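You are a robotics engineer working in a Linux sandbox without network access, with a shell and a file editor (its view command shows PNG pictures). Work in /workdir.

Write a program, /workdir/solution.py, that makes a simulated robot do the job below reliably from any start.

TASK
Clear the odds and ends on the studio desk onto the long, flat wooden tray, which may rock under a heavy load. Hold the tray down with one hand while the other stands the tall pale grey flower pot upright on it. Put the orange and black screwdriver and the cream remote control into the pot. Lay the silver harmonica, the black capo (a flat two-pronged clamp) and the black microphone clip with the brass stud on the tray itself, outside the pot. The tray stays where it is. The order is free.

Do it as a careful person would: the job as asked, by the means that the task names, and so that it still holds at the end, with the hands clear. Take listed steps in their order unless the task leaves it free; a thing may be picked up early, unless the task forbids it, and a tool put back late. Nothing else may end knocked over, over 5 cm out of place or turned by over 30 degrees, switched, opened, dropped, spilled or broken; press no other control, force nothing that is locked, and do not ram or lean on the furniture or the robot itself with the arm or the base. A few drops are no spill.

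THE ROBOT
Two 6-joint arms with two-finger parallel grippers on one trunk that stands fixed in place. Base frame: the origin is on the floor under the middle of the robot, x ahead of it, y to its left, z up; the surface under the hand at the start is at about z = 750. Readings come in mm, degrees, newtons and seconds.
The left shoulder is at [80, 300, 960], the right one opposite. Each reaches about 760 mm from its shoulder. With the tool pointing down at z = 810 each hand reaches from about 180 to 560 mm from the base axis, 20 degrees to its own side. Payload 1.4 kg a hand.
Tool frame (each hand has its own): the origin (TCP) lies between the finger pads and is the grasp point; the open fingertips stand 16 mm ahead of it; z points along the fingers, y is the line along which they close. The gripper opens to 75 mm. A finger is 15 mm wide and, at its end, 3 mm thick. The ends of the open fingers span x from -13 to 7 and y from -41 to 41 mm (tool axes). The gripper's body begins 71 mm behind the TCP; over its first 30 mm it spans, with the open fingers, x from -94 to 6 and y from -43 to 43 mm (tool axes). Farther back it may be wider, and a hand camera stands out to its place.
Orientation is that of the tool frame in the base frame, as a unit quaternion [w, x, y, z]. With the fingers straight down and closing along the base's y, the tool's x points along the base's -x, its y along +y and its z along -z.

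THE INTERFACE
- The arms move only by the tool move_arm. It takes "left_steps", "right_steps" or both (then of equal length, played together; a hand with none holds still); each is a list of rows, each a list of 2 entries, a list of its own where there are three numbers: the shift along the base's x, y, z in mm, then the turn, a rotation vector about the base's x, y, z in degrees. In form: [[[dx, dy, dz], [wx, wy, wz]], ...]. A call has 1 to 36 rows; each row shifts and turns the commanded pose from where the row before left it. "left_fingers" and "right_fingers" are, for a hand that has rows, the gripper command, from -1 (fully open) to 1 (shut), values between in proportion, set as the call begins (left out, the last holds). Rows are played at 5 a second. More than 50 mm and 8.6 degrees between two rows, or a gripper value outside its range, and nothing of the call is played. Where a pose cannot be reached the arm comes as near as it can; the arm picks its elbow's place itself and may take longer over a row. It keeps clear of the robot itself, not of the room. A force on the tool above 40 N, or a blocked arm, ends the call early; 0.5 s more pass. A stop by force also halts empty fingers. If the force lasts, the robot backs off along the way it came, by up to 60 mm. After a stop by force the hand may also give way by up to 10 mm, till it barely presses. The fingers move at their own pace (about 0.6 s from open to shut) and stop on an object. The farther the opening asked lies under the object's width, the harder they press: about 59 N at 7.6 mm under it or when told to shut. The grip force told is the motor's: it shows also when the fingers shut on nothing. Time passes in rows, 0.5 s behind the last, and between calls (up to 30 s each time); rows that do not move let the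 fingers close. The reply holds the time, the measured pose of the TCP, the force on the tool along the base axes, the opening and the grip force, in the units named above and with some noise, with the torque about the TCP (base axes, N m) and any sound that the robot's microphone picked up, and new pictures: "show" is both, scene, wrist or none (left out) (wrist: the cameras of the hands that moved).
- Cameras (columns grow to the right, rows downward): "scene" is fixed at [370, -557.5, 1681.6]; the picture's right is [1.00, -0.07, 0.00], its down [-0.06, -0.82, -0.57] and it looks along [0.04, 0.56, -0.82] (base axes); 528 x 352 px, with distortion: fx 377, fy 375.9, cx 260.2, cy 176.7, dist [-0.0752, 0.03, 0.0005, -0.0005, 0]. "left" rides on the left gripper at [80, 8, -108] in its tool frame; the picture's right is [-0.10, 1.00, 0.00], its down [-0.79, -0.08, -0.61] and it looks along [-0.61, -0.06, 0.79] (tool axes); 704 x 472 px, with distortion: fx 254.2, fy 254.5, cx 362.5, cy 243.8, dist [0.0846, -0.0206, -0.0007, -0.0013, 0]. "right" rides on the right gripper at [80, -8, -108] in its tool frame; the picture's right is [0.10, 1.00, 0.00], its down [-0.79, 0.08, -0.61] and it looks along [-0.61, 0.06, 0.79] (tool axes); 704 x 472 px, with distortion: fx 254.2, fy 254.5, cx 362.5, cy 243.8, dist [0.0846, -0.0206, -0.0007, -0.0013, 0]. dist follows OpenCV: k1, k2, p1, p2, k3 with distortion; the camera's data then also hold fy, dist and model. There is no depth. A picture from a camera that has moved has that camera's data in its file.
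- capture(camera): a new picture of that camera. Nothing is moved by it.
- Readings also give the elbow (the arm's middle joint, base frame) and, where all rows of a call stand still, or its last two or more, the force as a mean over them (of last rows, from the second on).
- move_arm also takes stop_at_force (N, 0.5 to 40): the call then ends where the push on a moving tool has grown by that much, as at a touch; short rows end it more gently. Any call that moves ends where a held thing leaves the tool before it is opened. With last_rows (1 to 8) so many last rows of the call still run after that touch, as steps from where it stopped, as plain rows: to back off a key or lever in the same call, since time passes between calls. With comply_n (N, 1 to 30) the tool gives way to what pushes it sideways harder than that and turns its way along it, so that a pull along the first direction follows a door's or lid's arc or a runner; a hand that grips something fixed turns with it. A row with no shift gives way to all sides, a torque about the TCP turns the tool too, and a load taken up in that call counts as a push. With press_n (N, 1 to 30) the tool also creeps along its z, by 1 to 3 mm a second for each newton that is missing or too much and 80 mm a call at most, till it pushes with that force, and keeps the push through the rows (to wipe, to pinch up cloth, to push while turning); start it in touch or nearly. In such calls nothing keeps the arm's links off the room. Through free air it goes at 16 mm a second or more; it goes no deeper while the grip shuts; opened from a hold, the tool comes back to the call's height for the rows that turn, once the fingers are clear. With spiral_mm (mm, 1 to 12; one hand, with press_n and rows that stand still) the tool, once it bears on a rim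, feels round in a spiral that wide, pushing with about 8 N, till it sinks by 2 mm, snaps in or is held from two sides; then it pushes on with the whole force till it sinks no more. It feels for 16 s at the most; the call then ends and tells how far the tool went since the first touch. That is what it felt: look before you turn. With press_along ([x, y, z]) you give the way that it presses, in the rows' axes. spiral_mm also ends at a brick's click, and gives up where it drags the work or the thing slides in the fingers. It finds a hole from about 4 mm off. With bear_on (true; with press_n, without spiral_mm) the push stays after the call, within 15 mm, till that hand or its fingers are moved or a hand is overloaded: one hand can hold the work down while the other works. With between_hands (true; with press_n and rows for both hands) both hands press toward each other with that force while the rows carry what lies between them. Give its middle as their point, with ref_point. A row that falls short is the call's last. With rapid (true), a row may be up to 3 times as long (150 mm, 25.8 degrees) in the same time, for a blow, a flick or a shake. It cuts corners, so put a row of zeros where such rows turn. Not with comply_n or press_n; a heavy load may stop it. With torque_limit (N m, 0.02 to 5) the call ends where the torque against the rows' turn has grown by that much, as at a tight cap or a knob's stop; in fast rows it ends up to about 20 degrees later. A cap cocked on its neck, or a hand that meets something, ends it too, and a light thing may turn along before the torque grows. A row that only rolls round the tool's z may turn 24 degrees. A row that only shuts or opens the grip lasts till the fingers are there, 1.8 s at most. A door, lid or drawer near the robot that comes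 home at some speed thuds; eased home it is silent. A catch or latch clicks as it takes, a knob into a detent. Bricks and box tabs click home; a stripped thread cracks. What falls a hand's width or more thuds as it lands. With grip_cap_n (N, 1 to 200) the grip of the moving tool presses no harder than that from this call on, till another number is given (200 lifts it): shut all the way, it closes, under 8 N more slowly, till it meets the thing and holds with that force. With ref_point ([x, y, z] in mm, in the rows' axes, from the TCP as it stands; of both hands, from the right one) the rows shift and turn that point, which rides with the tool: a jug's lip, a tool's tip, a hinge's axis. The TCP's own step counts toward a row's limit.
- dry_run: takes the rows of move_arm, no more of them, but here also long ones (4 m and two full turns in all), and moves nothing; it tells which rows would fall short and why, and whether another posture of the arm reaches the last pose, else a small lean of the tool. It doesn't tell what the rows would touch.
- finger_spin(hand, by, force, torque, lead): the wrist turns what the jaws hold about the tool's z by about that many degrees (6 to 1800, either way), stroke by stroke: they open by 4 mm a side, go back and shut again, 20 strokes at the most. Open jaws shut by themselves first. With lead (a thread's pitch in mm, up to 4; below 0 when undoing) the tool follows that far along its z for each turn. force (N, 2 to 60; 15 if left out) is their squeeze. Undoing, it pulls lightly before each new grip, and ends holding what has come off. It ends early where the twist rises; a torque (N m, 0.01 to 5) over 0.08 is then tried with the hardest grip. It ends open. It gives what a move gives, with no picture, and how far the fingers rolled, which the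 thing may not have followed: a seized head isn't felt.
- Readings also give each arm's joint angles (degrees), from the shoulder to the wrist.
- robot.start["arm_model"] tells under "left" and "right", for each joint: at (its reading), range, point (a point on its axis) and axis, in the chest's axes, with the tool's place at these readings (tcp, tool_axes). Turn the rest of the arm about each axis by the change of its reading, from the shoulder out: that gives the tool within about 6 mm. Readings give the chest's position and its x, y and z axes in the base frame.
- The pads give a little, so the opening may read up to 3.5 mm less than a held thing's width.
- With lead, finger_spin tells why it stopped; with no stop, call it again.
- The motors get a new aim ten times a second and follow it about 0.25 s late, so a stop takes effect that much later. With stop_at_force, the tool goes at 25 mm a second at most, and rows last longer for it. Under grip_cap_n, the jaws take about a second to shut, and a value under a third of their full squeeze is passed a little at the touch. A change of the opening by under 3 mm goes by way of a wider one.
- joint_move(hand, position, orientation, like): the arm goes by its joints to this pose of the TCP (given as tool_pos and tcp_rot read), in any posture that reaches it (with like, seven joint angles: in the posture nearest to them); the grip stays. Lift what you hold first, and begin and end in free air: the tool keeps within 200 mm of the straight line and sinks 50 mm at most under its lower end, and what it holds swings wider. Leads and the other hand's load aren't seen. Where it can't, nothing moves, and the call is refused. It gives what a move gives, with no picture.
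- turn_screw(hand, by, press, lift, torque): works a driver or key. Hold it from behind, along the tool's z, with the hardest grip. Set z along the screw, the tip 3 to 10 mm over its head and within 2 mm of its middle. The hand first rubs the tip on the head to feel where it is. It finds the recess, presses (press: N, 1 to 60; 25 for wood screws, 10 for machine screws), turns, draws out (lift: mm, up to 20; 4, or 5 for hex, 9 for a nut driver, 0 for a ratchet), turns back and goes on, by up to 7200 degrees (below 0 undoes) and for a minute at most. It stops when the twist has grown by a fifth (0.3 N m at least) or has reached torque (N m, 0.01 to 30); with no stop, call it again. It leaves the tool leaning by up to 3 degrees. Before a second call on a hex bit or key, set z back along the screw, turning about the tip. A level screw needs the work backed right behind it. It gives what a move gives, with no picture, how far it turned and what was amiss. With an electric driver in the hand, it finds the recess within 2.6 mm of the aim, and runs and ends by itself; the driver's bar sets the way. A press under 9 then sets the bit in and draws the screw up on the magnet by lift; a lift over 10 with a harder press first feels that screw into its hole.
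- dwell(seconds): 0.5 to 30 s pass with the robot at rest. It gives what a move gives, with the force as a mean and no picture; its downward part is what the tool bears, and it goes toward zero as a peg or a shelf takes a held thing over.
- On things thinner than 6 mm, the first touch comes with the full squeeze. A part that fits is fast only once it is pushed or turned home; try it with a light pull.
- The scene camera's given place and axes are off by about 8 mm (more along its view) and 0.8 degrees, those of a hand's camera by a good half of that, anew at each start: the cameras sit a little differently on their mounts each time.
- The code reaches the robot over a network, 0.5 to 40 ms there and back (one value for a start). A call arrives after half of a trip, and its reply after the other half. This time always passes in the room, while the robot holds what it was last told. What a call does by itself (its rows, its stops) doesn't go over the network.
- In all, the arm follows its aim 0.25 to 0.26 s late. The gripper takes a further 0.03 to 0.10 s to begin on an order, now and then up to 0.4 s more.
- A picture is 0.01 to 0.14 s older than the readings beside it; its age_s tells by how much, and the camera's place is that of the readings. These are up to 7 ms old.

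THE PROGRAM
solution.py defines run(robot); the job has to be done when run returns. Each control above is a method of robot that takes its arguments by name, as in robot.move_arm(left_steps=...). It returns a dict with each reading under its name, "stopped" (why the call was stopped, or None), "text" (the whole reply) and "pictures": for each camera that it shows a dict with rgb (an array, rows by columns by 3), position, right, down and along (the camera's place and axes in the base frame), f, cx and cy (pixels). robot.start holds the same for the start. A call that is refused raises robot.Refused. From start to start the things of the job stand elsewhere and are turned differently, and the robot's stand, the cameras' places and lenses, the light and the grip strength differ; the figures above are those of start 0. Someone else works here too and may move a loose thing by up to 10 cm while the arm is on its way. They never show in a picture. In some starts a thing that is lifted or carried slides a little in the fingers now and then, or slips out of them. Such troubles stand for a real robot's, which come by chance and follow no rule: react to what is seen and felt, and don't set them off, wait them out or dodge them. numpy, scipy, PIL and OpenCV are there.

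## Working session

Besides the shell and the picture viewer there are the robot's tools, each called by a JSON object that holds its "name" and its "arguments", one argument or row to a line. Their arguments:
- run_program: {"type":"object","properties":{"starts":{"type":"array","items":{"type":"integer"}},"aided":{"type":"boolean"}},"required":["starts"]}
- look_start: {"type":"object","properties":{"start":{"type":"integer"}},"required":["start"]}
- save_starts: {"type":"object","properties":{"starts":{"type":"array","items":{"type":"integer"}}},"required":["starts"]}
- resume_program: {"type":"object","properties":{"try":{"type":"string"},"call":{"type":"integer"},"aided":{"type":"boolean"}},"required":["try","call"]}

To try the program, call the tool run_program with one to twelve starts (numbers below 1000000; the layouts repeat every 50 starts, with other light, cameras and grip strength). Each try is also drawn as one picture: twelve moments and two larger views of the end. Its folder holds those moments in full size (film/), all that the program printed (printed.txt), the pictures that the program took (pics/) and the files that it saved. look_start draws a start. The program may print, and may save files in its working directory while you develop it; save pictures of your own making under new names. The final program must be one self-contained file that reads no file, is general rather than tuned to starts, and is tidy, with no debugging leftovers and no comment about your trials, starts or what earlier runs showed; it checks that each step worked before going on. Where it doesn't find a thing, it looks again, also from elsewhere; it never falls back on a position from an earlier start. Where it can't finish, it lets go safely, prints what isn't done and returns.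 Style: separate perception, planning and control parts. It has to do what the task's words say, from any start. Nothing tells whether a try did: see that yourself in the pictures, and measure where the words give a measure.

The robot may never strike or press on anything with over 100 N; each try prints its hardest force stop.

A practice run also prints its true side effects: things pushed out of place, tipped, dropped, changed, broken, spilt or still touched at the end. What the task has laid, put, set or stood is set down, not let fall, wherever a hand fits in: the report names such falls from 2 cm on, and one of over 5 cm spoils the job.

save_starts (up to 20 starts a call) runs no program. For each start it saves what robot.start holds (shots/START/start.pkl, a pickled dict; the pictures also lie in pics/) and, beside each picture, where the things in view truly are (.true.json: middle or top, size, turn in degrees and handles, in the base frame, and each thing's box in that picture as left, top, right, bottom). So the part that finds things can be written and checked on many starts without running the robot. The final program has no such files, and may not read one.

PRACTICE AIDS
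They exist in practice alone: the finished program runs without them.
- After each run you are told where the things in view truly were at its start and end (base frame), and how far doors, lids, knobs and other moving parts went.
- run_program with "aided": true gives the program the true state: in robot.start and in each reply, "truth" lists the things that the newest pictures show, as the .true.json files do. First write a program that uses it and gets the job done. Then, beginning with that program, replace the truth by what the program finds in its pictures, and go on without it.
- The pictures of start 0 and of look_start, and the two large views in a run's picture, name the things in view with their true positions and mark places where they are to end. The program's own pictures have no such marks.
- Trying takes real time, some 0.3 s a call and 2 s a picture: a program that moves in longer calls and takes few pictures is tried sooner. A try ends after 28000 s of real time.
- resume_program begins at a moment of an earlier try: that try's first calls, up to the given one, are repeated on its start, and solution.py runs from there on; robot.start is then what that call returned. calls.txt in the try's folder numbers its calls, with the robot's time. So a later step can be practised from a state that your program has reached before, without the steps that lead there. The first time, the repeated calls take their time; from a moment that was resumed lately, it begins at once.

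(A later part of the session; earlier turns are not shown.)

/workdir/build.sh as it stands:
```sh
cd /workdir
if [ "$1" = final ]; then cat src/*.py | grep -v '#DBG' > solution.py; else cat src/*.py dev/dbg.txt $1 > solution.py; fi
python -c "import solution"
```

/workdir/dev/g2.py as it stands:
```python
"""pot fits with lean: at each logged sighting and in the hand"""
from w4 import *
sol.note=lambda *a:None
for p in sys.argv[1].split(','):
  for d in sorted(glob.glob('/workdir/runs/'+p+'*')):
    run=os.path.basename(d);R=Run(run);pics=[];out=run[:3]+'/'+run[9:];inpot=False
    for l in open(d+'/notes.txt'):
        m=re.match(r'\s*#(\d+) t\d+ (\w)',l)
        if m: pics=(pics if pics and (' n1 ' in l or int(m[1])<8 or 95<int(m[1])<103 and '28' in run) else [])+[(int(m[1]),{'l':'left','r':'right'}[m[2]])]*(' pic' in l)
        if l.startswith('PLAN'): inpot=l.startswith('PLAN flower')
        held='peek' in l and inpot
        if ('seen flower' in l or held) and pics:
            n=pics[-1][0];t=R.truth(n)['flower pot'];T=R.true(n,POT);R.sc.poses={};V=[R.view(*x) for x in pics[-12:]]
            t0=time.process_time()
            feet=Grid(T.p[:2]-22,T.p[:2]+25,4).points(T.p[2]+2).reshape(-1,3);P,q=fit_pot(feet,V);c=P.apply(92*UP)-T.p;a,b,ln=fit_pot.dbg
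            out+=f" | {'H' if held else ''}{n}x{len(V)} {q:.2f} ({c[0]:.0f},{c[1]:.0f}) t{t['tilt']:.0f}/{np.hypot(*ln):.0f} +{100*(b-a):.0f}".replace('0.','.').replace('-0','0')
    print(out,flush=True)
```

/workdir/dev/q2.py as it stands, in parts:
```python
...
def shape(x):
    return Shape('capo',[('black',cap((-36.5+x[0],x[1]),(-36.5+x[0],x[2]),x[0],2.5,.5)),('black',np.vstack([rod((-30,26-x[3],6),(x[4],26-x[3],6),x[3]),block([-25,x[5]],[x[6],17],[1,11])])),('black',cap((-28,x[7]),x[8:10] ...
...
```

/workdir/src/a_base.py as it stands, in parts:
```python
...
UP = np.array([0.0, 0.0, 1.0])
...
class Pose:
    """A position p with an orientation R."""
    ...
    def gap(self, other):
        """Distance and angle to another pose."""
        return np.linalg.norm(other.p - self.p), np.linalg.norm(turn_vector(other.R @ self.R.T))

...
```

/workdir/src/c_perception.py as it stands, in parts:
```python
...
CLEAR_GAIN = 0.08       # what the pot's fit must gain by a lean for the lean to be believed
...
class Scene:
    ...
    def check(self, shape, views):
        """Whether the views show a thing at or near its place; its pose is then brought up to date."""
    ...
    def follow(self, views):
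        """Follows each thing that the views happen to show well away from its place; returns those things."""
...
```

{"name": "run_program", "arguments": {
  "starts": [50,51,52,53],
  "aided": true
}}

```text
start 50: the program ran to its end; ended at 432 s after 181 calls; force stops 0; side effects: none; picture: runs/024_start50/film.png
truly, at the start (base frame, mm): capo middle [524.0, -48.0, 756.0], turned -90.0 degrees; keyboard tray middle [400.0, -10.0, 757.0], turned -90.0 degrees; flower pot middle [570.0, -170.0, 843.0], turned -90.0 degrees; cross screwdriver middle [530.0, 100.0, 765.0], turned -90.0 degrees; remote control middle [351.0, -301.0, 755.0], turned -3.0 degrees; harmonica middle [335.0, 269.0, 760.0], turned -90.0 degrees; microphone clip middle [528.0, 252.0, 765.0], turned -96.0 degrees; stop key middle [421.0, -323.0, 779.0], slid to -0.0 (shut 0.0, open 3.0); play key middle [421.0, -351.0, 779.0], slid to -0.0 (shut 0.0, open 3.0); fifth c mini keyboard key middle [381.0, 320.0, 767.0], turned to -0.0 degrees (shut 0.0, open 3.0); fourth a sharp mini keyboard key middle [398.0, 347.0, 773.0], turned to -0.0 degrees (shut 0.0, open 3.0); fourth b mini keyboard key middle [379.0, 338.0, 767.0], turned to -0.0 degrees (shut 0.0, open 3.0); solo key middle [472.0, -323.0, 779.0], slid to -0.0 (shut 0.0, open 3.0); fourth g sharp mini keyboard key middle [399.0, 365.0, 773.0], turned to -0.0 degrees (shut 0.0, open 3.0); record key middle [421.0, -379.0, 779.0], slid to -0.0 (shut 0.0, open 3.0); fourth a mini keyboard key middle [376.0, 357.0, 767.0], turned to -0.0 degrees (shut 0.0, open 3.0)
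truly, at the end (base frame, mm): capo middle [400.0, -171.0, 764.0], turned -89.0 degrees; keyboard tray middle [400.0, -10.0, 757.0], turned -90.0 degrees; flower pot middle [419.0, -36.0, 851.0], turned -79.0 degrees; cross screwdriver middle [418.0, -37.0, 861.0], turned -179.0 degrees; harmonica middle [410.0, 171.0, 768.0], turned 0.0 degrees; microphone clip middle [397.0, 101.0, 773.0], turned -97.0 degrees; fifth c mini keyboard key middle [381.0, 320.0, 767.0], turned to -0.0 degrees (shut 0.0, open 3.0); fourth b mini keyboard key middle [379.0, 338.0, 767.0], turned to -0.0 degrees (shut 0.0, open 3.0); stop key middle [421.0, -323.0, 779.0], slid to -0.0 (shut 0.0, open 3.0); fourth a mini keyboard key middle [376.0, 357.0, 767.0], turned to -0.0 degrees (shut 0.0, open 3.0); fourth a sharp mini keyboard key middle [398.0, 347.0, 773.0], turned to -0.0 degrees (shut 0.0, open 3.0); play key middle [421.0, -351.0, 779.0], slid to -0.0 (shut 0.0, open 3.0); fourth g mini keyboard key middle [376.0, 375.0, 767.0], turned to -0.0 degrees (shut 0.0, open 3.0); fourth g sharp mini keyboard key middle [399.0, 365.0, 773.0], turned to -0.0 degrees (shut 0.0, open 3.0); fourth f mini keyboard key middle [381.0, 394.0, 767.0], turned to -0.0 degrees (shut 0.0, open 3.0); record key middle [421.0, -379.0, 779.0], slid to -0.0 (shut 0.0, open 3.0)
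truly, parts that move: stop key slides from 0 (shut) to 3 (open) mm: -0 at the start, -0 to -0 on the way, -0 at the end; play key slides from 0 (shut) to 3 (open) mm: -0 at the start, -0 to -0 on the way, -0 at the end; fifth c mini keyboard key turns from 0 (shut) to 3 (open) degrees: -0 at the start, -0 to -0 on the way, -0 at the end; fourth a sharp mini keyboard key turns from 0 (shut) to 3 (open) degrees: -0 at the start, -0 to -0 on the way, -0 at the end; fourth b mini keyboard key turns from 0 (shut) to 3 (open) degrees: -0 at the start, -0 to -0 on the way, -0 at the end; solo key slides from 0 (shut) to 3 (open) mm: -0 at the start, -0 to -0 on the way, -0 at the end; fourth g sharp mini keyboard key turns from 0 (shut) to 3 (open) degrees: -0 at the start, -0 to -0 on the way, -0 at the end; record key slides from 0 (shut) to 3 (open) mm: -0 at the start, -0 to -0 on the way, -0 at the end
Trouble: something was moved as the hand reached for the flower pot.
Everything is on the tray.

start 51: the program ran to its end; ended at 389 s after 160 calls; force stops 0; side effects: none; picture: runs/024_start51/film.png
truly, at the start (base frame, mm): capo middle [574.0, -98.0, 756.0], turned -90.0 degrees; keyboard tray middle [450.0, -60.0, 757.0], turned -90.0 degrees; flower pot middle [620.0, -220.0, 843.0], turned -90.0 degrees; cross screwdriver middle [580.0, 50.0, 765.0], turned -90.0 degrees; remote control middle [374.0, -350.0, 755.0], turned 170.0 degrees; harmonica middle [389.0, 202.0, 760.0], turned 162.0 degrees; microphone clip middle [500.0, 202.0, 765.0], turned -90.0 degrees; fourth a mini keyboard key middle [426.0, 307.0, 767.0], turned to -0.0 degrees (shut 0.0, open 3.0); fourth b mini keyboard key middle [429.0, 288.0, 767.0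], turned to -0.0 degrees (shut 0.0, open 3.0); fourth a sharp mini keyboard key middle [448.0, 297.0, 773.0], turned to -0.0 degrees (shut 0.0, open 3.0); fourth g mini keyboard key middle [426.0, 325.0, 767.0], turned to -0.0 degrees (shut 0.0, open 3.0); fourth g sharp mini keyboard key middle [449.0, 315.0, 773.0], turned to -0.0 degrees (shut 0.0, open 3.0); fourth f sharp mini keyboard key middle [450.0, 333.0, 773.0], turned to -0.0 degrees (shut 0.0, open 3.0); fifth c mini keyboard key middle [431.0, 270.0, 767.0], turned to -0.0 degrees (shut 0.0, open 3.0); fourth f mini keyboard key middle [431.0, 344.0, 767.0], turned to -0.0 degrees (shut 0.0, open 3.0); fourth e mini keyboard key middle [431.0, 359.0, 767.0], turned to -0.0 degrees (shut 0.0, open 3.0)
truly, at the end (base frame, mm): capo middle [449.0, -221.0, 764.0], turned -91.0 degrees; keyboard tray middle [451.0, -60.0, 757.0], turned -90.0 degrees; flower pot middle [463.0, -102.0, 851.0], turned -82.0 degrees; cross screwdriver middle [479.0, -108.0, 861.0], turned 151.0 degrees; harmonica middle [456.0, 121.0, 768.0], turned 176.0 degrees; microphone clip middle [452.0, 51.0, 773.0], turned -90.0 degrees; fourth a mini keyboard key middle [426.0, 307.0, 767.0], turned to -0.0 degrees (shut 0.0, open 3.0); fourth b mini keyboard key middle [429.0, 288.0, 767.0], turned to -0.0 degrees (shut 0.0, open 3.0); fifth c mini keyboard key middle [431.0, 270.0, 767.0], turned to -0.0 degrees (shut 0.0, open 3.0); fourth g mini keyboard key middle [426.0, 325.0, 767.0], turned to -0.0 degrees (shut 0.0, open 3.0); fourth a sharp mini keyboard key middle [448.0, 297.0, 773.0], turned to -0.0 degrees (shut 0.0, open 3.0); fourth f mini keyboard key middle [431.0, 344.0, 767.0], turned to -0.0 degrees (shut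 0.0, open 3.0); fourth g sharp mini keyboard key middle [449.0, 315.0, 773.0], turned to -0.0 degrees (shut 0.0, open 3.0); fourth f sharp mini keyboard key middle [450.0, 333.0, 773.0], turned to -0.0 degrees (shut 0.0, open 3.0); fourth e mini keyboard key middle [431.0, 359.0, 767.0], turned to -0.0 degrees (shut 0.0, open 3.0); fourth d mini keyboard key middle [428.0, 379.0, 767.0], turned to -0.0 degrees (shut 0.0, open 3.0)
truly, parts that move: fourth a mini keyboard key turns from 0 (shut) to 3 (open) degrees: -0 at the start, -0 to -0 on the way, -0 at the end; fourth b mini keyboard key turns from 0 (shut) to 3 (open) degrees: -0 at the start, -0 to -0 on the way, -0 at the end; fourth a sharp mini keyboard key turns from 0 (shut) to 3 (open) degrees: -0 at the start, -0 to -0 on the way, -0 at the end; fourth g mini keyboard key turns from 0 (shut) to 3 (open) degrees: -0 at the start, -0 to -0 on the way, -0 at the end; fourth g sharp mini keyboard key turns from 0 (shut) to 3 (open) degrees: -0 at the start, -0 to -0 on the way, -0 at the end; fourth f sharp mini keyboard key turns from 0 (shut) to 3 (open) degrees: -0 at the start, -0 to -0 on the way, -0 at the end; fifth c mini keyboard key turns from 0 (shut) to 3 (open) degrees: -0 at the start, -0 to -0 on the way, -0 at the end; fourth f mini keyboard key turns from 0 (shut) to 3 (open) degrees: -0 at the start, -0 to -0 on the way, -0 at the end
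Everything is on the tray.

start 52: the program ran to its end; ended at 389 s after 170 calls; force stops 0; side effects: none; picture: runs/024_start52/film.png
truly, at the start (base frame, mm): capo middle [524.0, 2.0, 756.0], turned -90.0 degrees; keyboard tray middle [400.0, 40.0, 757.0], turned -90.0 degrees; flower pot middle [570.0, -120.0, 843.0], turned -90.0 degrees; cross screwdriver middle [530.0, 150.0, 765.0], turned -90.0 degrees; remote control middle [328.0, -377.0, 755.0], turned -171.0 degrees; harmonica middle [354.0, 311.0, 760.0], turned -174.0 degrees; microphone clip middle [459.0, 309.0, 765.0], turned 179.0 degrees; play key middle [421.0, -301.0, 779.0], slid to -0.0 (shut 0.0, open 3.0); record key middle [421.0, -329.0, 779.0], slid to -0.0 (shut 0.0, open 3.0); stop key middle [421.0, -273.0, 779.0], slid to -0.0 (shut 0.0, open 3.0); arm key middle [472.0, -301.0, 779.0], slid to -0.0 (shut 0.0, open 3.0); rewind key middle [472.0, -329.0, 779.0], slid to -0.0 (shut 0.0, open 3.0); solo key middle [472.0, -273.0, 779.0], slid to -0.0 (shut 0.0, open 3.0); fifth c mini keyboard key middle [381.0, 370.0, 767.0], turned to -0.0 degrees (shut 0.0, open 3.0); transport controller middle [465.0, -285.0, 763.0], turned -90.0 degrees; fourth a sharp mini keyboard key middle [398.0, 397.0, 773.0], turned to -0.0 degrees (shut 0.0, open 3.0)
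truly, at the end (base frame, mm): capo middle [400.0, -117.0, 764.0], turned -87.0 degrees; keyboard tray middle [400.0, 40.0, 757.0], turned -90.0 degrees; flower pot middle [418.0, 10.0, 851.0], turned -85.0 degrees; cross screwdriver middle [445.0, 15.0, 864.0], turned -173.0 degrees; harmonica middle [410.0, 222.0, 768.0], turned -178.0 degrees; microphone clip middle [398.0, 150.0, 773.0], turned 179.0 degrees; stop key middle [421.0, -273.0, 779.0], slid to -0.0 (shut 0.0, open 3.0); play key middle [421.0, -301.0, 779.0], slid to -0.0 (shut 0.0, open 3.0); record key middle [421.0, -329.0, 779.0], slid to -0.0 (shut 0.0, open 3.0); fifth c mini keyboard key middle [381.0, 370.0, 767.0], turned to -0.0 degrees (shut 0.0, open 3.0); fourth b mini keyboard key middle [379.0, 388.0, 767.0], turned to -0.0 degrees (shut 0.0, open 3.0); fourth a mini keyboard key middle [376.0, 407.0, 767.0], turned to -0.0 degrees (shut 0.0, open 3.0); fourth a sharp mini keyboard key middle [398.0, 397.0, 773.0], turned to -0.0 degrees (shut 0.0, open 3.0); boom microphone middle [323.0, -467.0, 1113.0], turned to -0.0 degrees (shut -15.0, open 30.0); fourth g sharp mini keyboard key middle [399.0, 415.0, 773.0], turned to -0.0 degrees (shut 0.0, open 3.0); fourth g mini keyboard key middle [376.0, 425.0, 767.0], turned to -0.0 degrees (shut 0.0, open 3.0)
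truly, parts that move: play key slides from 0 (shut) to 3 (open) mm: -0 at the start, -0 to -0 on the way, -0 at the end; record key slides from 0 (shut) to 3 (open) mm: -0 at the start, -0 to -0 on the way, -0 at the end; stop key slides from 0 (shut) to 3 (open) mm: -0 at the start, -0 to -0 on the way, -0 at the end; arm key slides from 0 (shut) to 3 (open) mm: -0 at the start, -0 to -0 on the way, -0 at the end; rewind key slides from 0 (shut) to 3 (open) mm: -0 at the start, -0 to -0 on the way, -0 at the end; solo key slides from 0 (shut) to 3 (open) mm: -0 at the start, -0 to -0 on the way, -0 at the end; fifth c mini keyboard key turns from 0 (shut) to 3 (open) degrees: -0 at the start, -0 to -0 on the way, -0 at the end; fourth a sharp mini keyboard key turns from 0 (shut) to 3 (open) degrees: -0 at the start, -0 to -0 on the way, -0 at the end
Trouble: the harmonica slipped out of the fingers.
Trouble: a move was stopped in row 4 (left hand): the held thing left the tool.
Everything is on the tray.

start 53: the program ran to its end; ended at 387 s after 157 calls; force stops 0; side effects: none; picture: runs/024_start53/film.png
truly, at the start (base frame, mm): capo middle [574.0, -48.0, 756.0], turned -90.0 degrees; keyboard tray middle [450.0, -10.0, 757.0], turned -90.0 degrees; flower pot middle [620.0, -170.0, 843.0], turned -90.0 degrees; cross screwdriver middle [587.0, 115.0, 765.0], turned 87.0 degrees; remote control middle [387.0, -307.0, 755.0], turned 3.0 degrees; harmonica middle [385.0, 269.0, 760.0], turned -90.0 degrees; microphone clip middle [500.0, 252.0, 765.0], turned -90.0 degrees; fifth c mini keyboard key middle [431.0, 320.0, 767.0], turned to -0.0 degrees (shut 0.0, open 3.0); fourth b mini keyboard key middle [429.0, 338.0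, 767.0], turned to -0.0 degrees (shut 0.0, open 3.0); stop key middle [471.0, -323.0, 779.0], slid to -0.0 (shut 0.0, open 3.0); fourth a sharp mini keyboard key middle [448.0, 347.0, 773.0], turned to -0.0 degrees (shut 0.0, open 3.0); fourth a mini keyboard key middle [426.0, 357.0, 767.0], turned to -0.0 degrees (shut 0.0, open 3.0); play key middle [471.0, -351.0, 779.0], slid to -0.0 (shut 0.0, open 3.0); fourth g sharp mini keyboard key middle [449.0, 365.0, 773.0], turned to -0.0 degrees (shut 0.0, open 3.0); fourth g mini keyboard key middle [426.0, 375.0, 767.0], turned to -0.0 degrees (shut 0.0, open 3.0); record key middle [471.0, -379.0, 779.0], slid to -0.0 (shut 0.0, open 3.0)
truly, at the end (base frame, mm): capo middle [463.0, 17.0, 764.0], turned -2.0 degrees; keyboard tray middle [451.0, -10.0, 757.0], turned -90.0 degrees; flower pot middle [465.0, -104.0, 851.0], turned -85.0 degrees; cross screwdriver middle [465.0, -112.0, 863.0], turned -179.0 degrees; harmonica middle [459.0, 170.0, 768.0], turned -1.0 degrees; microphone clip middle [447.0, 100.0, 773.0], turned -90.0 degrees; fifth c mini keyboard key middle [431.0, 320.0, 767.0], turned to -0.0 degrees (shut 0.0, open 3.0); fourth b mini keyboard key middle [429.0, 338.0, 767.0], turned to -0.0 degrees (shut 0.0, open 3.0); fourth a mini keyboard key middle [426.0, 357.0, 767.0], turned to -0.0 degrees (shut 0.0, open 3.0); fourth g mini keyboard key middle [426.0, 375.0, 767.0], turned to -0.0 degrees (shut 0.0, open 3.0); fourth a sharp mini keyboard key middle [448.0, 347.0, 773.0], turned to -0.0 degrees (shut 0.0, open 3.0); fourth g sharp mini keyboard key middle [449.0, 365.0, 773.0], turned to -0.0 degrees (shut 0.0, open 3.0); stop key middle [471.0, -323.0, 779.0], slid to -0.0 (shut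 0.0, open 3.0); fourth f mini keyboard key middle [431.0, 394.0, 767.0], turned to -0.0 degrees (shut 0.0, open 3.0); fourth f sharp mini keyboard key middle [450.0, 383.0, 773.0], turned to -0.0 degrees (shut 0.0, open 3.0); play key middle [471.0, -351.0, 779.0], slid to -0.0 (shut 0.0, open 3.0)
truly, parts that move: fifth c mini keyboard key turns from 0 (shut) to 3 (open) degrees: -0 at the start, -0 to -0 on the way, -0 at the end; fourth b mini keyboard key turns from 0 (shut) to 3 (open) degrees: -0 at the start, -0 to -0 on the way, -0 at the end; stop key slides from 0 (shut) to 3 (open) mm: -0 at the start, -0 to -0 on the way, -0 at the end; fourth a sharp mini keyboard key turns from 0 (shut) to 3 (open) degrees: -0 at the start, -0 to -0 on the way, -0 at the end; fourth a mini keyboard key turns from 0 (shut) to 3 (open) degrees: -0 at the start, -0 to -0 on the way, -0 at the end; play key slides from 0 (shut) to 3 (open) mm: -0 at the start, -0 to -0 on the way, -0 at the end; fourth g sharp mini keyboard key turns from 0 (shut) to 3 (open) degrees: -0 at the start, -0 to -0 on the way, -0 at the end; fourth g mini keyboard key turns from 0 (shut) to 3 (open) degrees: -0 at the start, -0 to -0 on the way, -0 at the end
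Everything is on the tray.
```

```bash
cd /workdir && sh s.sh 024
```

```text
== 024_start50
 flow:.76 scre:.72 remo:.77 harm:.73 capo:.74 micr:.67 <pot place 30.0 44 [0, 11, 1]>
 harm c3.6 l0/48 z[.0 .0 -1.0] ->[-180 11 8.] harm:.90 harm:.90 harm:.86
 micr c4.8 l0/70 z[.17 -.03 -.98] ->[-110 -1 8.] micr:.90 micr:.88 micr:.80
 capo c7.8 l1/62 z[.06 -.5 -.86] ->[160 -1 8.] capo:.97 capo:.99 capo:.88(-0,-7) <pot place 30.0 40 [0, 11, 1]>
 flow c.0 r9/40 z[.07 -.0 -1.0] ->[30 26 8.] flow:.83 flow:.78(11,1) <TROUBLE something was moved as the hand reached for the flower pot> <pot place 30.0 40 [0, 11, 1]>
 flow c.1 r9/40 z[.07 .17 -.98] ->[30 26 8.] flow:.79
 flow c.0 r9/40 z[.07 -.0 -1.0] ->[30 26 8.] flow:.82 flow:.82 PK[-2,10,-1]t2 PK[-1,7,-1]t1 flow:.83(-8,1) <search flower pot> flow:.67
 remo c11.8 r1/54 z[-.01 -.17 -.98] ->[23 24 9.] remo:.96 remo:.96 <inpot 0.0000 0.0614>
 scre c.9 l0/54 z[-.01 -.17 -.98] ->[22 46 122.] scre:.95 scre:.95 <#163 touch> <#164 touch> <#165 touch> PK[-7,-2,-6]t0 <inpot 0.0394 0.1097> flow:.78 harm:.96 micr:.96 capo:.88
== 024_start51
 flow:.76 scre:.72 remo:.87 harm:.81 capo:.70 micr:.73 <pot place 30.0 43 [1, 5, 1]>
 harm c3.3 l0/48 z[.17 -.05 -.98] ->[-180 11 8.] harm:.77(5,-3) harm:.73(8,-5) PK[-7,3,1]t0 PK[-6,3,4]t0 harm:.83
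 micr c5.3 l1/73 z[.0 .0 -1.0] ->[-110 -1 8.] micr:.96 micr:.95 micr:.96
 capo c9.5 r0/75 z[.64 .02 -.77] ->[160 -1 8.] capo:.76 capo:.80 capo:.81 <pot place 30.0 34 [1, 5, 1]>
 flow c.9 r8/40 z[.23 .45 -.86] ->[30 26 8.] flow:.80 flow:.78 PK[-4,-6,2]t-1 flow:.83
 remo c6.4 r0/54 z[.08 .49 -.87] ->[41 45 94.] remo:.05 remo:.05 <inpot 0.0000 0.0494>
 scre c1.3 l0/54 z[.09 -.17 -.98] ->[50 30 119.] scre:.95 scre:.94 <inpot 0.0493 0.1650> flow:.85 harm:.91 micr:.90 capo:.88
== 024_start52
 flow:.78 scre:.76 remo:.88 harm:.83 capo:.78 micr:.76 <pot place 30.0 44 [0, 4, 1]>
 harm c2.8 l0/48 z[.0 .0 -1.0] ->[-180 11 8.] harm:.92 harm:.91 <TROUBLE the harmonica slipped out of the fingers> <#18 stopped in row 4 (left hand): the held thing left the tool; the comman> <TROUBLE a move was stopped in row 4 (left hand): the held thing left the tool> <search harmonica> harm:.84
 harm c2.8 l0/48 z[.0 .0 -1.0] ->[-180 11 8.] harm:.91 harm:.90 harm:.91
 micr c4.4 l0/70 z[.0 .0 -1.0] ->[-110 -1 8.] micr:.91 micr:.90 micr:.97
 capo c6.8 l1/62 z[.0 -.5 -.87] ->[160 -1 8.] capo:.00 capo:.99 capo:.91(2,-5) <pot place 30.0 34 [0, 4, 1]>
 flow c.1 r10/40 z[.07 .02 -1.0] ->[30 26 8.] flow:.76 flow:.72(-2,6) PK[-6,6,-6]t1 PK[-4,5,-8]t1 flow:.75
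 remo c5.3 r0/54 z[.07 -.49 -.87] ->[29 54 94.] remo:.04 remo:.04 PK[3,-1,-6]t4 <inpot 0.0000 0.0516>
 scre c1.0 l0/54 z[-.01 -.17 -.98] ->[29 47 122.] scre:.82
 scre c1.1 l0/54 z[-.01 -.17 -.98] ->[29 47 122.] scre:.97 scre:.97 <inpot 0.0247 0.1602> flow:.85 harm:.92 micr:.92 capo:.90
== 024_start53
 flow:.75 scre:.69 remo:.89 harm:.72 capo:.73 micr:.74 <pot place 30.0 47 [1, 9, 29]> <pot place 10.0 38 [1, 7, 41]> <pot place 60.0 65 [1, 14, 20]> <pot place 85.0 83 [1, 15, 13]> <pot place 110.0 89 [1, 25, 13]> <pot place 135.0 68 [1, 27, 13]> <pot place -50.0 30 [1, 7, 77]> <pot place -110.0 35 [1, 10, None]>
 harm c3.5 l0/48 z[.0 .0 -1.0] ->[-180 11 8.] harm:.92 harm:.92 harm:.94
 micr c5.2 l1/73 z[.0 .0 -1.0] ->[-110 -1 8.] micr:.94 micr:.92 micr:.82
 capo c12.2 r0/75 z[.64 .0 -.77] ->[-30 11 8.] capo:.73 capo:.73 capo:.90(-0,7) <pot place 30.0 -22 []> <pot place 10.0 -39 []> <pot place 60.0 7 []> <pot place 85.0 31 [1, 15, 13]> <pot place 110.0 56 [1, 25, 13]> <pot place 135.0 68 [1, 27, 13]> <pot place -50.0 -38 []> <pot place -110.0 -56 []>
 flow c.9 r8/40 z[.23 .45 -.86] ->[85 26 8.] flow:.79 flow:.82 flow:.74(7,-3)
 remo c24.1 r1/54 z[-.01 .17 -.98] ->[97 39 126.] remo:.04 remo:.02 <inpot 0.0000 0.0825>
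 scre c12.6 l0/54 z[.23 -.35 -.91] ->[101 27 151.] scre:.93 scre:.92 PK[-3,6,-3]t-1 PK[-4,1,-8]t1 <inpot 0.0671 0.1517> flow:.81(8,-1) harm:.98 micr:.89 capo:.94
```

```bash
cd /workdir && grep -E "^  #1[1-9] |seen harm|TROUBLE" runs/024_start52/notes.txt | cut -c1-170 | head -16; grep -E "seen flower|follow" runs/024_start50/notes.txt | cut -c1-170; cd dev; python g2.py 023,024 | sed 's/ | H[^|]*//g;s/| H[^|]*//g'
```

```text
   seen harmonica [345.2 307.2 750. ] -174 q0.83 off [ 0.6 -0.1  0. ] 1 tilt 0 @ 7
  #11 t55 r n1  [ 278.8 -291.9  959.8] F [1.72, -0.49, 0.1] w 74.9 0.1 pic 
   seen harmonica [345.2 307.6 750. ] -174 q0.92 off [0.6 0.3 0. ] 1 tilt 0 @ 11
  #12 t58 l n3  [345.8 307.4 809.4] F [0.08, -0.6, 2.04] w 48.1 0.0 pic 
   seen harmonica [344.5 307.6 750. ] -174 q0.91 off [-0.1  0.3  0. ] 1 tilt 0 @ 12
  #13 t59 l n3  [343.7 307.4 793.8] F [0.0, 0.2, 1.8] w 48.1 0.0  
  #14 t60 l n3  [344.3 307.3 780.1] F [-0.4, 0.4, 1.8] w 48.1 0.0  
  #15 t61 l n4  [344.8 308.3 768. ] F [-0.3, -0.4, 1.8] w 48.1 0.0  
  #16 t63 l n5 {'fingers': 1.0} [344.7 308.1 767.7] F [0.46, -0.84, 2.17] w 27.3 52.0  
  #17 t65 l n7  [342.6 307.8 814.6] F [0.4, 0.0, -3.0] w 28.0 0.4  
TROUBLE the harmonica slipped out of the fingers
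  #18 t66 l n4  [344.8 307.  840.4] F [-0.8, 1.1, 0.2] w 0.0 35.2  stopped in row 4 (left hand): the held thing left the tool; the commanded pose is now the measured one
TROUBLE a move was stopped in row 4 (left hand): the held thing left the tool
  #19 t69 l n8  [275.  289.7 955.7] F [1.3, -0.1, -1.4] w 0.0 34.8  
   seen harmonica [348.1 297.1 750. ] -177 q0.84 off [-0.4 -0.2  0. ] 0 tilt 0 @ 24
   seen harmonica [349.6 297.5 750. ] -176 q0.91 off [1.1 0.1 0. ] 0 tilt 0 @ 27
   seen flower pot [ 566.1 -183.   752.8] 0 q0.76 off [ 0.8 -0.2  2.8] -88 tilt 0 @ 7
   seen flower pot [ 563.5 -181.9  753.5] 0 q0.83 off [-1.8  0.9  3.5] -88 tilt 0 @ 69
   seen flower pot [ 575.9 -181.5  750. ] 0 q0.78 off [10.6  1.3  0. ] -88 tilt 0 @ 76
   seen flower pot [ 563.4 -182.2  752.8] 0 q0.79 off [-1.9  0.5  2.8] -88 tilt 0 @ 87
   seen flower pot [ 566.6 -181.1  750.5] 0 q0.82 off [1.3 1.7 0.5] -88 tilt 0 @ 89
   seen flower pot [ 565.9 -181.5  752. ] 0 q0.82 off [0.6 1.3 2. ] -88 tilt 0 @ 96
   seen flower pot [409.8 -43.4 757. ] 0 q0.83 off [-7.5  1.  -1. ] 81 tilt 0 @ 120
   seen flower pot [418.1 -41.7 760. ] 0 q0.67 off [0.8 2.7 2. ] 81 tilt 0 @ 123
   seen flower pot [419.6 -42.  762. ] 0 q0.78 off [1.3 2.4 4. ] 81 tilt 0 @ 174
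023/27 | 7x12 .63 (0,0) t0/0 +0 | 70x2 .70 (2,0) t0/1 +-2 | 77x1 .69 (0,-2) t0/1 +0| 100x3 .65 (4,0) t0/4 +2 | 150x2 .77 (1,0) t0/1 +-1
023/32 | 7x12 .71 (0,0) t0/0 +0 | 68x2 .71 (2,0) t0/0 +0 | 75x1 .67 (0,-1) t0/2 +-6| 99x3 .74 (3,1) t0/1 +1 | 151x2 .75 (0,2) t0/1 +0
023/34 | 7x12 .72 (2,0) t0/1 +0 | 70x2 .70 (0,2) t0/1 +-1 | 77x1 .68 (0,-1) t0/1 +1| 100x3 .67 (4,2) t0/4 +3 | 149x2 .82 (-1,0) t0/1 +0
023/35 | 7x12 .66 (1,0) t0/1 +0 | 70x2 .72 (1,1) t0/1 +0 | 77x1 .69 (1,-1) t0/2 +0| 99x3 .74 (1,0) t0/2 +-3 | 168x2 .83 (0,0) t0/0 +0
024/50 | 7x12 .75 (0,1) t0/1 +0 | 69x2 .69 (-3,2) t0/1 +2 | 76x1 .68 (2,2) t0/1 +2 | 87x2 .67 (2,0) t0/1 +1 | 89x2 .72 (0,2) t0/0 +0 | 96x1 .69 (2,2) t0/1 +1| 120x3 .71 (6,0) t0/8 +11 | 123x2 .68 (1,3) t0/2 +-3 | 174x2 .80 (1,2) t0/1 +0
024/51 | 7x12 .73 (0,1) t0/1 +0 | 71x2 .70 (2,-1) t0/1 +-5 | 79x1 .65 (-1,-3) t0/3 +-3| 103x3 .70 (-1,2) t0/2 +1 | 153x2 .79 (-2,1) t0/1 +-2
024/52 | 7x12 .72 (1,0) t0/0 +0 | 86x2 .67 (2,4) t0/3 +-5 | 93x1 .63 (2,3) t0/4 +0| 114x2 .63 (-1,-2) t0/2 +1 | 164x2 .80 (2,0) t0/1 +0
024/53 | 7x12 .73 (1,0) t0/0 +0 | 70x2 .71 (1,0) t0/0 +0 | 77x1 .69 (-1,-3) t0/1 +0| 101x3 .62 (6,-1) t0/3 +3 | 151x2 .81 (8,-1) t0/1 +0
```

```bash
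cd /workdir && python - <<'E'
from dev.ed import sub
sub('c','''CLEAR_GAIN = 0.08       # what the pot's fit must gain by a lean for the lean to be believed
''','''CLEAR_GAIN = 1.24       # how many times better the pot must fit with a lean for the lean to be believed
''','leaning_contrast > contrast + CLEAR_GAIN','leaning_contrast > CLEAR_GAIN * contrast')
sub('e',('        before = self.scene.poses[shape]\n','    def confirm_on_tray'),'''        top = Pose(shape.height * UP)
        before = self.scene.poses[shape] @ top
        moved = self.scene.follow(views)
        return self.scene.check(shape, views[:1]) and not moved and max(before.gap(self.scene.poses[shape] @ top)) < 8

''')
E
sh build.sh
```

```text
(no output)
```

{"name": "run_program", "arguments": {
  "starts": [54,55,56,57],
  "aided": true
}}

```text
start 54: the program ran to its end; ended at 481 s after 198 calls; force stops 0; side effects: none; picture: runs/025_start54/film.png
truly, at the start (base frame, mm): capo middle [624.0, 2.0, 756.0], turned -90.0 degrees; keyboard tray middle [500.0, 40.0, 757.0], turned -90.0 degrees; flower pot middle [670.0, -120.0, 843.0], turned -90.0 degrees; cross screwdriver middle [630.0, 150.0, 765.0], turned -90.0 degrees; remote control middle [450.0, -255.0, 755.0], turned 4.0 degrees; harmonica middle [448.0, 293.0, 760.0], turned 178.0 degrees; microphone clip middle [550.0, 302.0, 765.0], turned -90.0 degrees; fifth c mini keyboard key middle [481.0, 370.0, 767.0], turned to -0.0 degrees (shut 0.0, open 3.0); play key middle [521.0, -301.0, 779.0], slid to -0.0 (shut 0.0, open 3.0); record key middle [521.0, -329.0, 779.0], slid to -0.0 (shut 0.0, open 3.0); stop key middle [521.0, -273.0, 779.0], slid to -0.0 (shut 0.0, open 3.0); fourth b mini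 keyboard key middle [479.0, 388.0, 767.0], turned to -0.0 degrees (shut 0.0, open 3.0); fourth a mini keyboard key middle [476.0, 407.0, 767.0], turned to -0.0 degrees (shut 0.0, open 3.0); fourth a sharp mini keyboard key middle [498.0, 397.0, 773.0], turned to -0.0 degrees (shut 0.0, open 3.0); fourth g mini keyboard key middle [476.0, 425.0, 767.0], turned to -0.0 degrees (shut 0.0, open 3.0); fourth g sharp mini keyboard key middle [499.0, 415.0, 773.0], turned to -0.0 degrees (shut 0.0, open 3.0)
truly, at the end (base frame, mm): capo middle [499.0, -120.0, 764.0], turned -92.0 degrees; keyboard tray middle [501.0, 40.0, 757.0], turned -90.0 degrees; flower pot middle [524.0, 9.0, 851.0], turned -78.0 degrees; cross screwdriver middle [543.0, 12.0, 861.0], turned -176.0 degrees; remote control middle [556.0, -3.0, 817.0], turned -110.0 degrees; harmonica middle [508.0, 219.0, 768.0], turned 178.0 degrees; microphone clip middle [510.0, 95.0, 773.0], turned -95.0 degrees; fifth c mini keyboard key middle [481.0, 370.0, 767.0], turned to -0.0 degrees (shut 0.0, open 3.0); fourth b mini keyboard key middle [479.0, 388.0, 767.0], turned to -0.0 degrees (shut 0.0, open 3.0); stop key middle [521.0, -273.0, 779.0], slid to -0.0 (shut 0.0, open 3.0); play key middle [521.0, -301.0, 779.0], slid to -0.0 (shut 0.0, open 3.0); fourth a mini keyboard key middle [476.0, 407.0, 767.0], turned to -0.0 degrees (shut 0.0, open 3.0); record key middle [521.0, -329.0, 779.0], slid to -0.0 (shut 0.0, open 3.0); sixth a piano key middle [356.0, -288.0, 668.0], turned to -0.0 degrees (shut 0.0, open 4.0); sixth g piano key middle [356.0, -265.0, 668.0], turned to -0.0 degrees (shut 0.0, open 4.0); boom microphone middle [460.0, -472.0, 1114.0], turned to -0.0 degrees (shut -15.0, open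 30.0)
truly, parts that move: fifth c mini keyboard key turns from 0 (shut) to 3 (open) degrees: -0 at the start, -0 to -0 on the way, -0 at the end; play key slides from 0 (shut) to 3 (open) mm: -0 at the start, -0 to -0 on the way, -0 at the end; record key slides from 0 (shut) to 3 (open) mm: -0 at the start, -0 to -0 on the way, -0 at the end; stop key slides from 0 (shut) to 3 (open) mm: -0 at the start, -0 to -0 on the way, -0 at the end; fourth b mini keyboard key turns from 0 (shut) to 3 (open) degrees: -0 at the start, -0 to -0 on the way, -0 at the end; fourth a mini keyboard key turns from 0 (shut) to 3 (open) degrees: -0 at the start, -0 to -0 on the way, -0 at the end; fourth a sharp mini keyboard key turns from 0 (shut) to 3 (open) degrees: -0 at the start, -0 to -0 on the way, -0 at the end; fourth g mini keyboard key turns from 0 (shut) to 3 (open) degrees: -0 at the start, -0 to -0 on the way, -0 at the end
Trouble: the flower pot is not to be seen wholly on the tray.
Everything is on the tray.

start 55: the program ran to its end; ended at 379 s after 158 calls; force stops 0; side effects: none; picture: runs/025_start55/film.png
truly, at the start (base frame, mm): capo middle [574.0, -48.0, 756.0], turned -90.0 degrees; keyboard tray middle [450.0, -10.0, 757.0], turned -90.0 degrees; flower pot middle [620.0, -170.0, 843.0], turned -90.0 degrees; cross screwdriver middle [580.0, 100.0, 765.0], turned -90.0 degrees; remote control middle [378.0, -395.0, 755.0], turned 6.0 degrees; harmonica middle [385.0, 269.0, 760.0], turned -90.0 degrees; microphone clip middle [500.0, 252.0, 765.0], turned -90.0 degrees; fifth c mini keyboard key middle [431.0, 320.0, 767.0], turned to -0.0 degrees (shut 0.0, open 3.0); fourth b mini keyboard key middle [429.0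, 338.0, 767.0], turned to -0.0 degrees (shut 0.0, open 3.0); stop key middle [471.0, -323.0, 779.0], slid to -0.0 (shut 0.0, open 3.0); fourth a sharp mini keyboard key middle [448.0, 347.0, 773.0], turned to -0.0 degrees (shut 0.0, open 3.0); fourth a mini keyboard key middle [426.0, 357.0, 767.0], turned to -0.0 degrees (shut 0.0, open 3.0); play key middle [471.0, -351.0, 779.0], slid to -0.0 (shut 0.0, open 3.0); fourth g sharp mini keyboard key middle [449.0, 365.0, 773.0], turned to -0.0 degrees (shut 0.0, open 3.0); fourth g mini keyboard key middle [426.0, 375.0, 767.0], turned to -0.0 degrees (shut 0.0, open 3.0); fourth f sharp mini keyboard key middle [450.0, 383.0, 773.0], turned to -0.0 degrees (shut 0.0, open 3.0)
truly, at the end (base frame, mm): capo middle [450.0, -170.0, 764.0], turned -89.0 degrees; keyboard tray middle [450.0, -10.0, 757.0], turned -90.0 degrees; flower pot middle [463.0, -52.0, 851.0], turned -81.0 degrees; cross screwdriver middle [490.0, -53.0, 864.0], turned -175.0 degrees; harmonica middle [458.0, 170.0, 768.0], turned 0.0 degrees; microphone clip middle [449.0, 101.0, 773.0], turned -92.0 degrees; fifth c mini keyboard key middle [431.0, 320.0, 767.0], turned to -0.0 degrees (shut 0.0, open 3.0); fourth b mini keyboard key middle [429.0, 338.0, 767.0], turned to -0.0 degrees (shut 0.0, open 3.0); fourth a mini keyboard key middle [426.0, 357.0, 767.0], turned to -0.0 degrees (shut 0.0, open 3.0); fourth a sharp mini keyboard key middle [449.0, 347.0, 773.0], turned to -0.0 degrees (shut 0.0, open 3.0); fourth g mini keyboard key middle [427.0, 375.0, 767.0], turned to -0.0 degrees (shut 0.0, open 3.0); fourth g sharp mini keyboard key middle [449.0, 365.0, 773.0], turned to -0.0 degrees (shut 0.0, open 3.0); fourth f mini keyboard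 key middle [431.0, 394.0, 767.0], turned to -0.0 degrees (shut 0.0, open 3.0); fourth f sharp mini keyboard key middle [450.0, 383.0, 773.0], turned to -0.0 degrees (shut 0.0, open 3.0); stop key middle [471.0, -323.0, 779.0], slid to -0.0 (shut 0.0, open 3.0); fourth e mini keyboard key middle [431.0, 409.0, 767.0], turned to -0.0 degrees (shut 0.0, open 3.0)
truly, parts that move: fifth c mini keyboard key turns from 0 (shut) to 3 (open) degrees: -0 at the start, -0 to -0 on the way, -0 at the end; fourth b mini keyboard key turns from 0 (shut) to 3 (open) degrees: -0 at the start, -0 to -0 on the way, -0 at the end; stop key slides from 0 (shut) to 3 (open) mm: -0 at the start, -0 to -0 on the way, -0 at the end; fourth a sharp mini keyboard key turns from 0 (shut) to 3 (open) degrees: -0 at the start, -0 to -0 on the way, -0 at the end; fourth a mini keyboard key turns from 0 (shut) to 3 (open) degrees: -0 at the start, -0 to -0 on the way, -0 at the end; play key slides from 0 (shut) to 3 (open) mm: -0 at the start, -0 to -0 on the way, -0 at the end; fourth g sharp mini keyboard key turns from 0 (shut) to 3 (open) degrees: -0 at the start, -0 to -0 on the way, -0 at the end; fourth g mini keyboard key turns from 0 (shut) to 3 (open) degrees: -0 at the start, -0 to -0 on the way, -0 at the end
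Everything is on the tray.

start 56: the program ran to its end; ended at 378 s after 157 calls; force stops 0; side effects: none; picture: runs/025_start56/film.png
truly, at the start (base frame, mm): capo middle [574.0, -98.0, 756.0], turned -90.0 degrees; keyboard tray middle [450.0, -60.0, 757.0], turned -90.0 degrees; flower pot middle [620.0, -220.0, 843.0], turned -90.0 degrees; cross screwdriver middle [577.0, 56.0, 765.0], turned -87.0 degrees; remote control middle [386.0, -351.0, 755.0], turned 164.0 degrees; harmonica middle [385.0, 219.0, 760.0], turned -90.0 degrees; microphone clip middle [500.0, 202.0, 765.0], turned -90.0 degrees; fourth a mini keyboard key middle [426.0, 307.0, 767.0], turned to -0.0 degrees (shut 0.0, open 3.0); fourth b mini keyboard key middle [429.0, 288.0, 767.0], turned to -0.0 degrees (shut 0.0, open 3.0); fourth a sharp mini keyboard key middle [448.0, 297.0, 773.0], turned to -0.0 degrees (shut 0.0, open 3.0); fourth g sharp mini keyboard key middle [449.0, 315.0, 773.0], turned to -0.0 degrees (shut 0.0, open 3.0); fourth g mini keyboard key middle [426.0, 325.0, 767.0], turned to -0.0 degrees (shut 0.0, open 3.0); fifth c mini keyboard key middle [431.0, 270.0, 767.0], turned to -0.0 degrees (shut 0.0, open 3.0); fourth f sharp mini keyboard key middle [450.0, 333.0, 773.0], turned to -0.0 degrees (shut 0.0, open 3.0); fourth f mini keyboard key middle [431.0, 344.0, 767.0], turned to -0.0 degrees (shut 0.0, open 3.0); fourth e mini keyboard key middle [431.0, 359.0, 767.0], turned to -0.0 degrees (shut 0.0, open 3.0)
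truly, at the end (base frame, mm): capo middle [453.0, -219.0, 764.0], turned -90.0 degrees; keyboard tray middle [451.0, -61.0, 757.0], turned -90.0 degrees; flower pot middle [466.0, -94.0, 851.0], turned -78.0 degrees; cross screwdriver middle [491.0, -102.0, 864.0], turned 162.0 degrees; harmonica middle [461.0, 118.0, 768.0], turned -1.0 degrees; microphone clip middle [451.0, 51.0, 773.0], turned -91.0 degrees; fourth a mini keyboard key middle [426.0, 307.0, 767.0], turned to -0.0 degrees (shut 0.0, open 3.0); fourth b mini keyboard key middle [429.0, 288.0, 767.0], turned to -0.0 degrees (shut 0.0, open 3.0); fourth g mini keyboard key middle [426.0, 325.0, 767.0], turned to -0.0 degrees (shut 0.0, open 3.0); fifth c mini keyboard key middle [431.0, 270.0, 767.0], turned to -0.0 degrees (shut 0.0, open 3.0); fourth f mini keyboard key middle [431.0, 344.0, 767.0], turned to -0.0 degrees (shut 0.0, open 3.0); fourth a sharp mini keyboard key middle [448.0, 297.0, 773.0], turned to -0.0 degrees (shut 0.0, open 3.0); fourth g sharp mini keyboard key middle [449.0, 315.0, 773.0], turned to -0.0 degrees (shut 0.0, open 3.0); fourth e mini keyboard key middle [431.0, 359.0, 767.0], turned to -0.0 degrees (shut 0.0, open 3.0); fourth f sharp mini keyboard key middle [450.0, 333.0, 773.0], turned to -0.0 degrees (shut 0.0, open 3.0); fourth d mini keyboard key middle [428.0, 379.0, 767.0], turned to -0.0 degrees (shut 0.0, open 3.0)
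truly, parts that move: fourth a mini keyboard key turns from 0 (shut) to 3 (open) degrees: -0 at the start, -0 to -0 on the way, -0 at the end; fourth b mini keyboard key turns from 0 (shut) to 3 (open) degrees: -0 at the start, -0 to -0 on the way, -0 at the end; fourth a sharp mini keyboard key turns from 0 (shut) to 3 (open) degrees: -0 at the start, -0 to -0 on the way, -0 at the end; fourth g sharp mini keyboard key turns from 0 (shut) to 3 (open) degrees: -0 at the start, -0 to -0 on the way, -0 at the end; fourth g mini keyboard key turns from 0 (shut) to 3 (open) degrees: -0 at the start, -0 to -0 on the way, -0 at the end; fifth c mini keyboard key turns from 0 (shut) to 3 (open) degrees: -0 at the start, -0 to -0 on the way, -0 at the end; fourth f sharp mini keyboard key turns from 0 (shut) to 3 (open) degrees: -0 at the start, -0 to -0 on the way, -0 at the end; fourth f mini keyboard key turns from 0 (shut) to 3 (open) degrees: -0 at the start, -0 to -0 on the way, -0 at the end
Everything is on the tray.

start 57: the program ran to its end; ended at 390 s after 160 calls; force stops 0; side effects: none; picture: runs/025_start57/film.png
truly, at the start (base frame, mm): capo middle [574.0, -98.0, 756.0], turned -90.0 degrees; keyboard tray middle [450.0, -60.0, 757.0], turned -90.0 degrees; flower pot middle [619.0, -233.0, 843.0], turned -88.0 degrees; cross screwdriver middle [580.0, 50.0, 765.0], turned -90.0 degrees; remote control middle [372.0, -380.0, 755.0], turned 169.0 degrees; harmonica middle [385.0, 219.0, 760.0], turned -90.0 degrees; microphone clip middle [591.0, 209.0, 765.0], turned -132.0 degrees; fourth a mini keyboard key middle [426.0, 307.0, 767.0], turned to -0.0 degrees (shut 0.0, open 3.0); fourth b mini keyboard key middle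 [429.0, 288.0, 767.0], turned to -0.0 degrees (shut 0.0, open 3.0); fourth a sharp mini keyboard key middle [448.0, 297.0, 773.0], turned to -0.0 degrees (shut 0.0, open 3.0); fourth g mini keyboard key middle [426.0, 325.0, 767.0], turned to -0.0 degrees (shut 0.0, open 3.0); fourth g sharp mini keyboard key middle [449.0, 315.0, 773.0], turned to -0.0 degrees (shut 0.0, open 3.0); fifth c mini keyboard key middle [431.0, 270.0, 767.0], turned to -0.0 degrees (shut 0.0, open 3.0); fourth f sharp mini keyboard key middle [450.0, 333.0, 773.0], turned to -0.0 degrees (shut 0.0, open 3.0); fourth f mini keyboard key middle [431.0, 344.0, 767.0], turned to -0.0 degrees (shut 0.0, open 3.0); fourth e mini keyboard key middle [431.0, 359.0, 767.0], turned to -0.0 degrees (shut 0.0, open 3.0)
truly, at the end (base frame, mm): capo middle [450.0, -219.0, 764.0], turned -91.0 degrees; keyboard tray middle [451.0, -61.0, 757.0], turned -90.0 degrees; flower pot middle [463.0, -97.0, 851.0], turned -73.0 degrees; cross screwdriver middle [463.0, -102.0, 863.0], turned 179.0 degrees; harmonica middle [461.0, 119.0, 768.0], turned 0.0 degrees; microphone clip middle [452.0, 49.0, 773.0], turned -89.0 degrees; fourth a mini keyboard key middle [426.0, 307.0, 767.0], turned to -0.0 degrees (shut 0.0, open 3.0); fourth b mini keyboard key middle [429.0, 288.0, 767.0], turned to -0.0 degrees (shut 0.0, open 3.0); fourth g mini keyboard key middle [426.0, 325.0, 767.0], turned to -0.0 degrees (shut 0.0, open 3.0); fifth c mini keyboard key middle [431.0, 270.0, 767.0], turned to -0.0 degrees (shut 0.0, open 3.0); fourth f mini keyboard key middle [431.0, 344.0, 767.0], turned to -0.0 degrees (shut 0.0, open 3.0); fourth a sharp mini keyboard key middle [448.0, 297.0, 773.0], turned to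 -0.0 degrees (shut 0.0, open 3.0); fourth g sharp mini keyboard key middle [449.0, 315.0, 773.0], turned to -0.0 degrees (shut 0.0, open 3.0); fourth e mini keyboard key middle [431.0, 359.0, 767.0], turned to -0.0 degrees (shut 0.0, open 3.0); fourth f sharp mini keyboard key middle [450.0, 333.0, 773.0], turned to -0.0 degrees (shut 0.0, open 3.0); fourth d mini keyboard key middle [428.0, 379.0, 767.0], turned to -0.0 degrees (shut 0.0, open 3.0)
truly, parts that move: fourth a mini keyboard key turns from 0 (shut) to 3 (open) degrees: -0 at the start, -0 to -0 on the way, -0 at the end; fourth b mini keyboard key turns from 0 (shut) to 3 (open) degrees: -0 at the start, -0 to -0 on the way, -0 at the end; fourth a sharp mini keyboard key turns from 0 (shut) to 3 (open) degrees: -0 at the start, -0 to -0 on the way, -0 at the end; fourth g mini keyboard key turns from 0 (shut) to 3 (open) degrees: -0 at the start, -0 to -0 on the way, -0 at the end; fourth g sharp mini keyboard key turns from 0 (shut) to 3 (open) degrees: -0 at the start, -0 to -0 on the way, -0 at the end; fifth c mini keyboard key turns from 0 (shut) to 3 (open) degrees: -0 at the start, -0 to -0 on the way, -0 at the end; fourth f sharp mini keyboard key turns from 0 (shut) to 3 (open) degrees: -0 at the start, -0 to -0 on the way, -0 at the end; fourth f mini keyboard key turns from 0 (shut) to 3 (open) degrees: -0 at the start, -0 to -0 on the way, -0 at the end
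Everything is on the tray.
```

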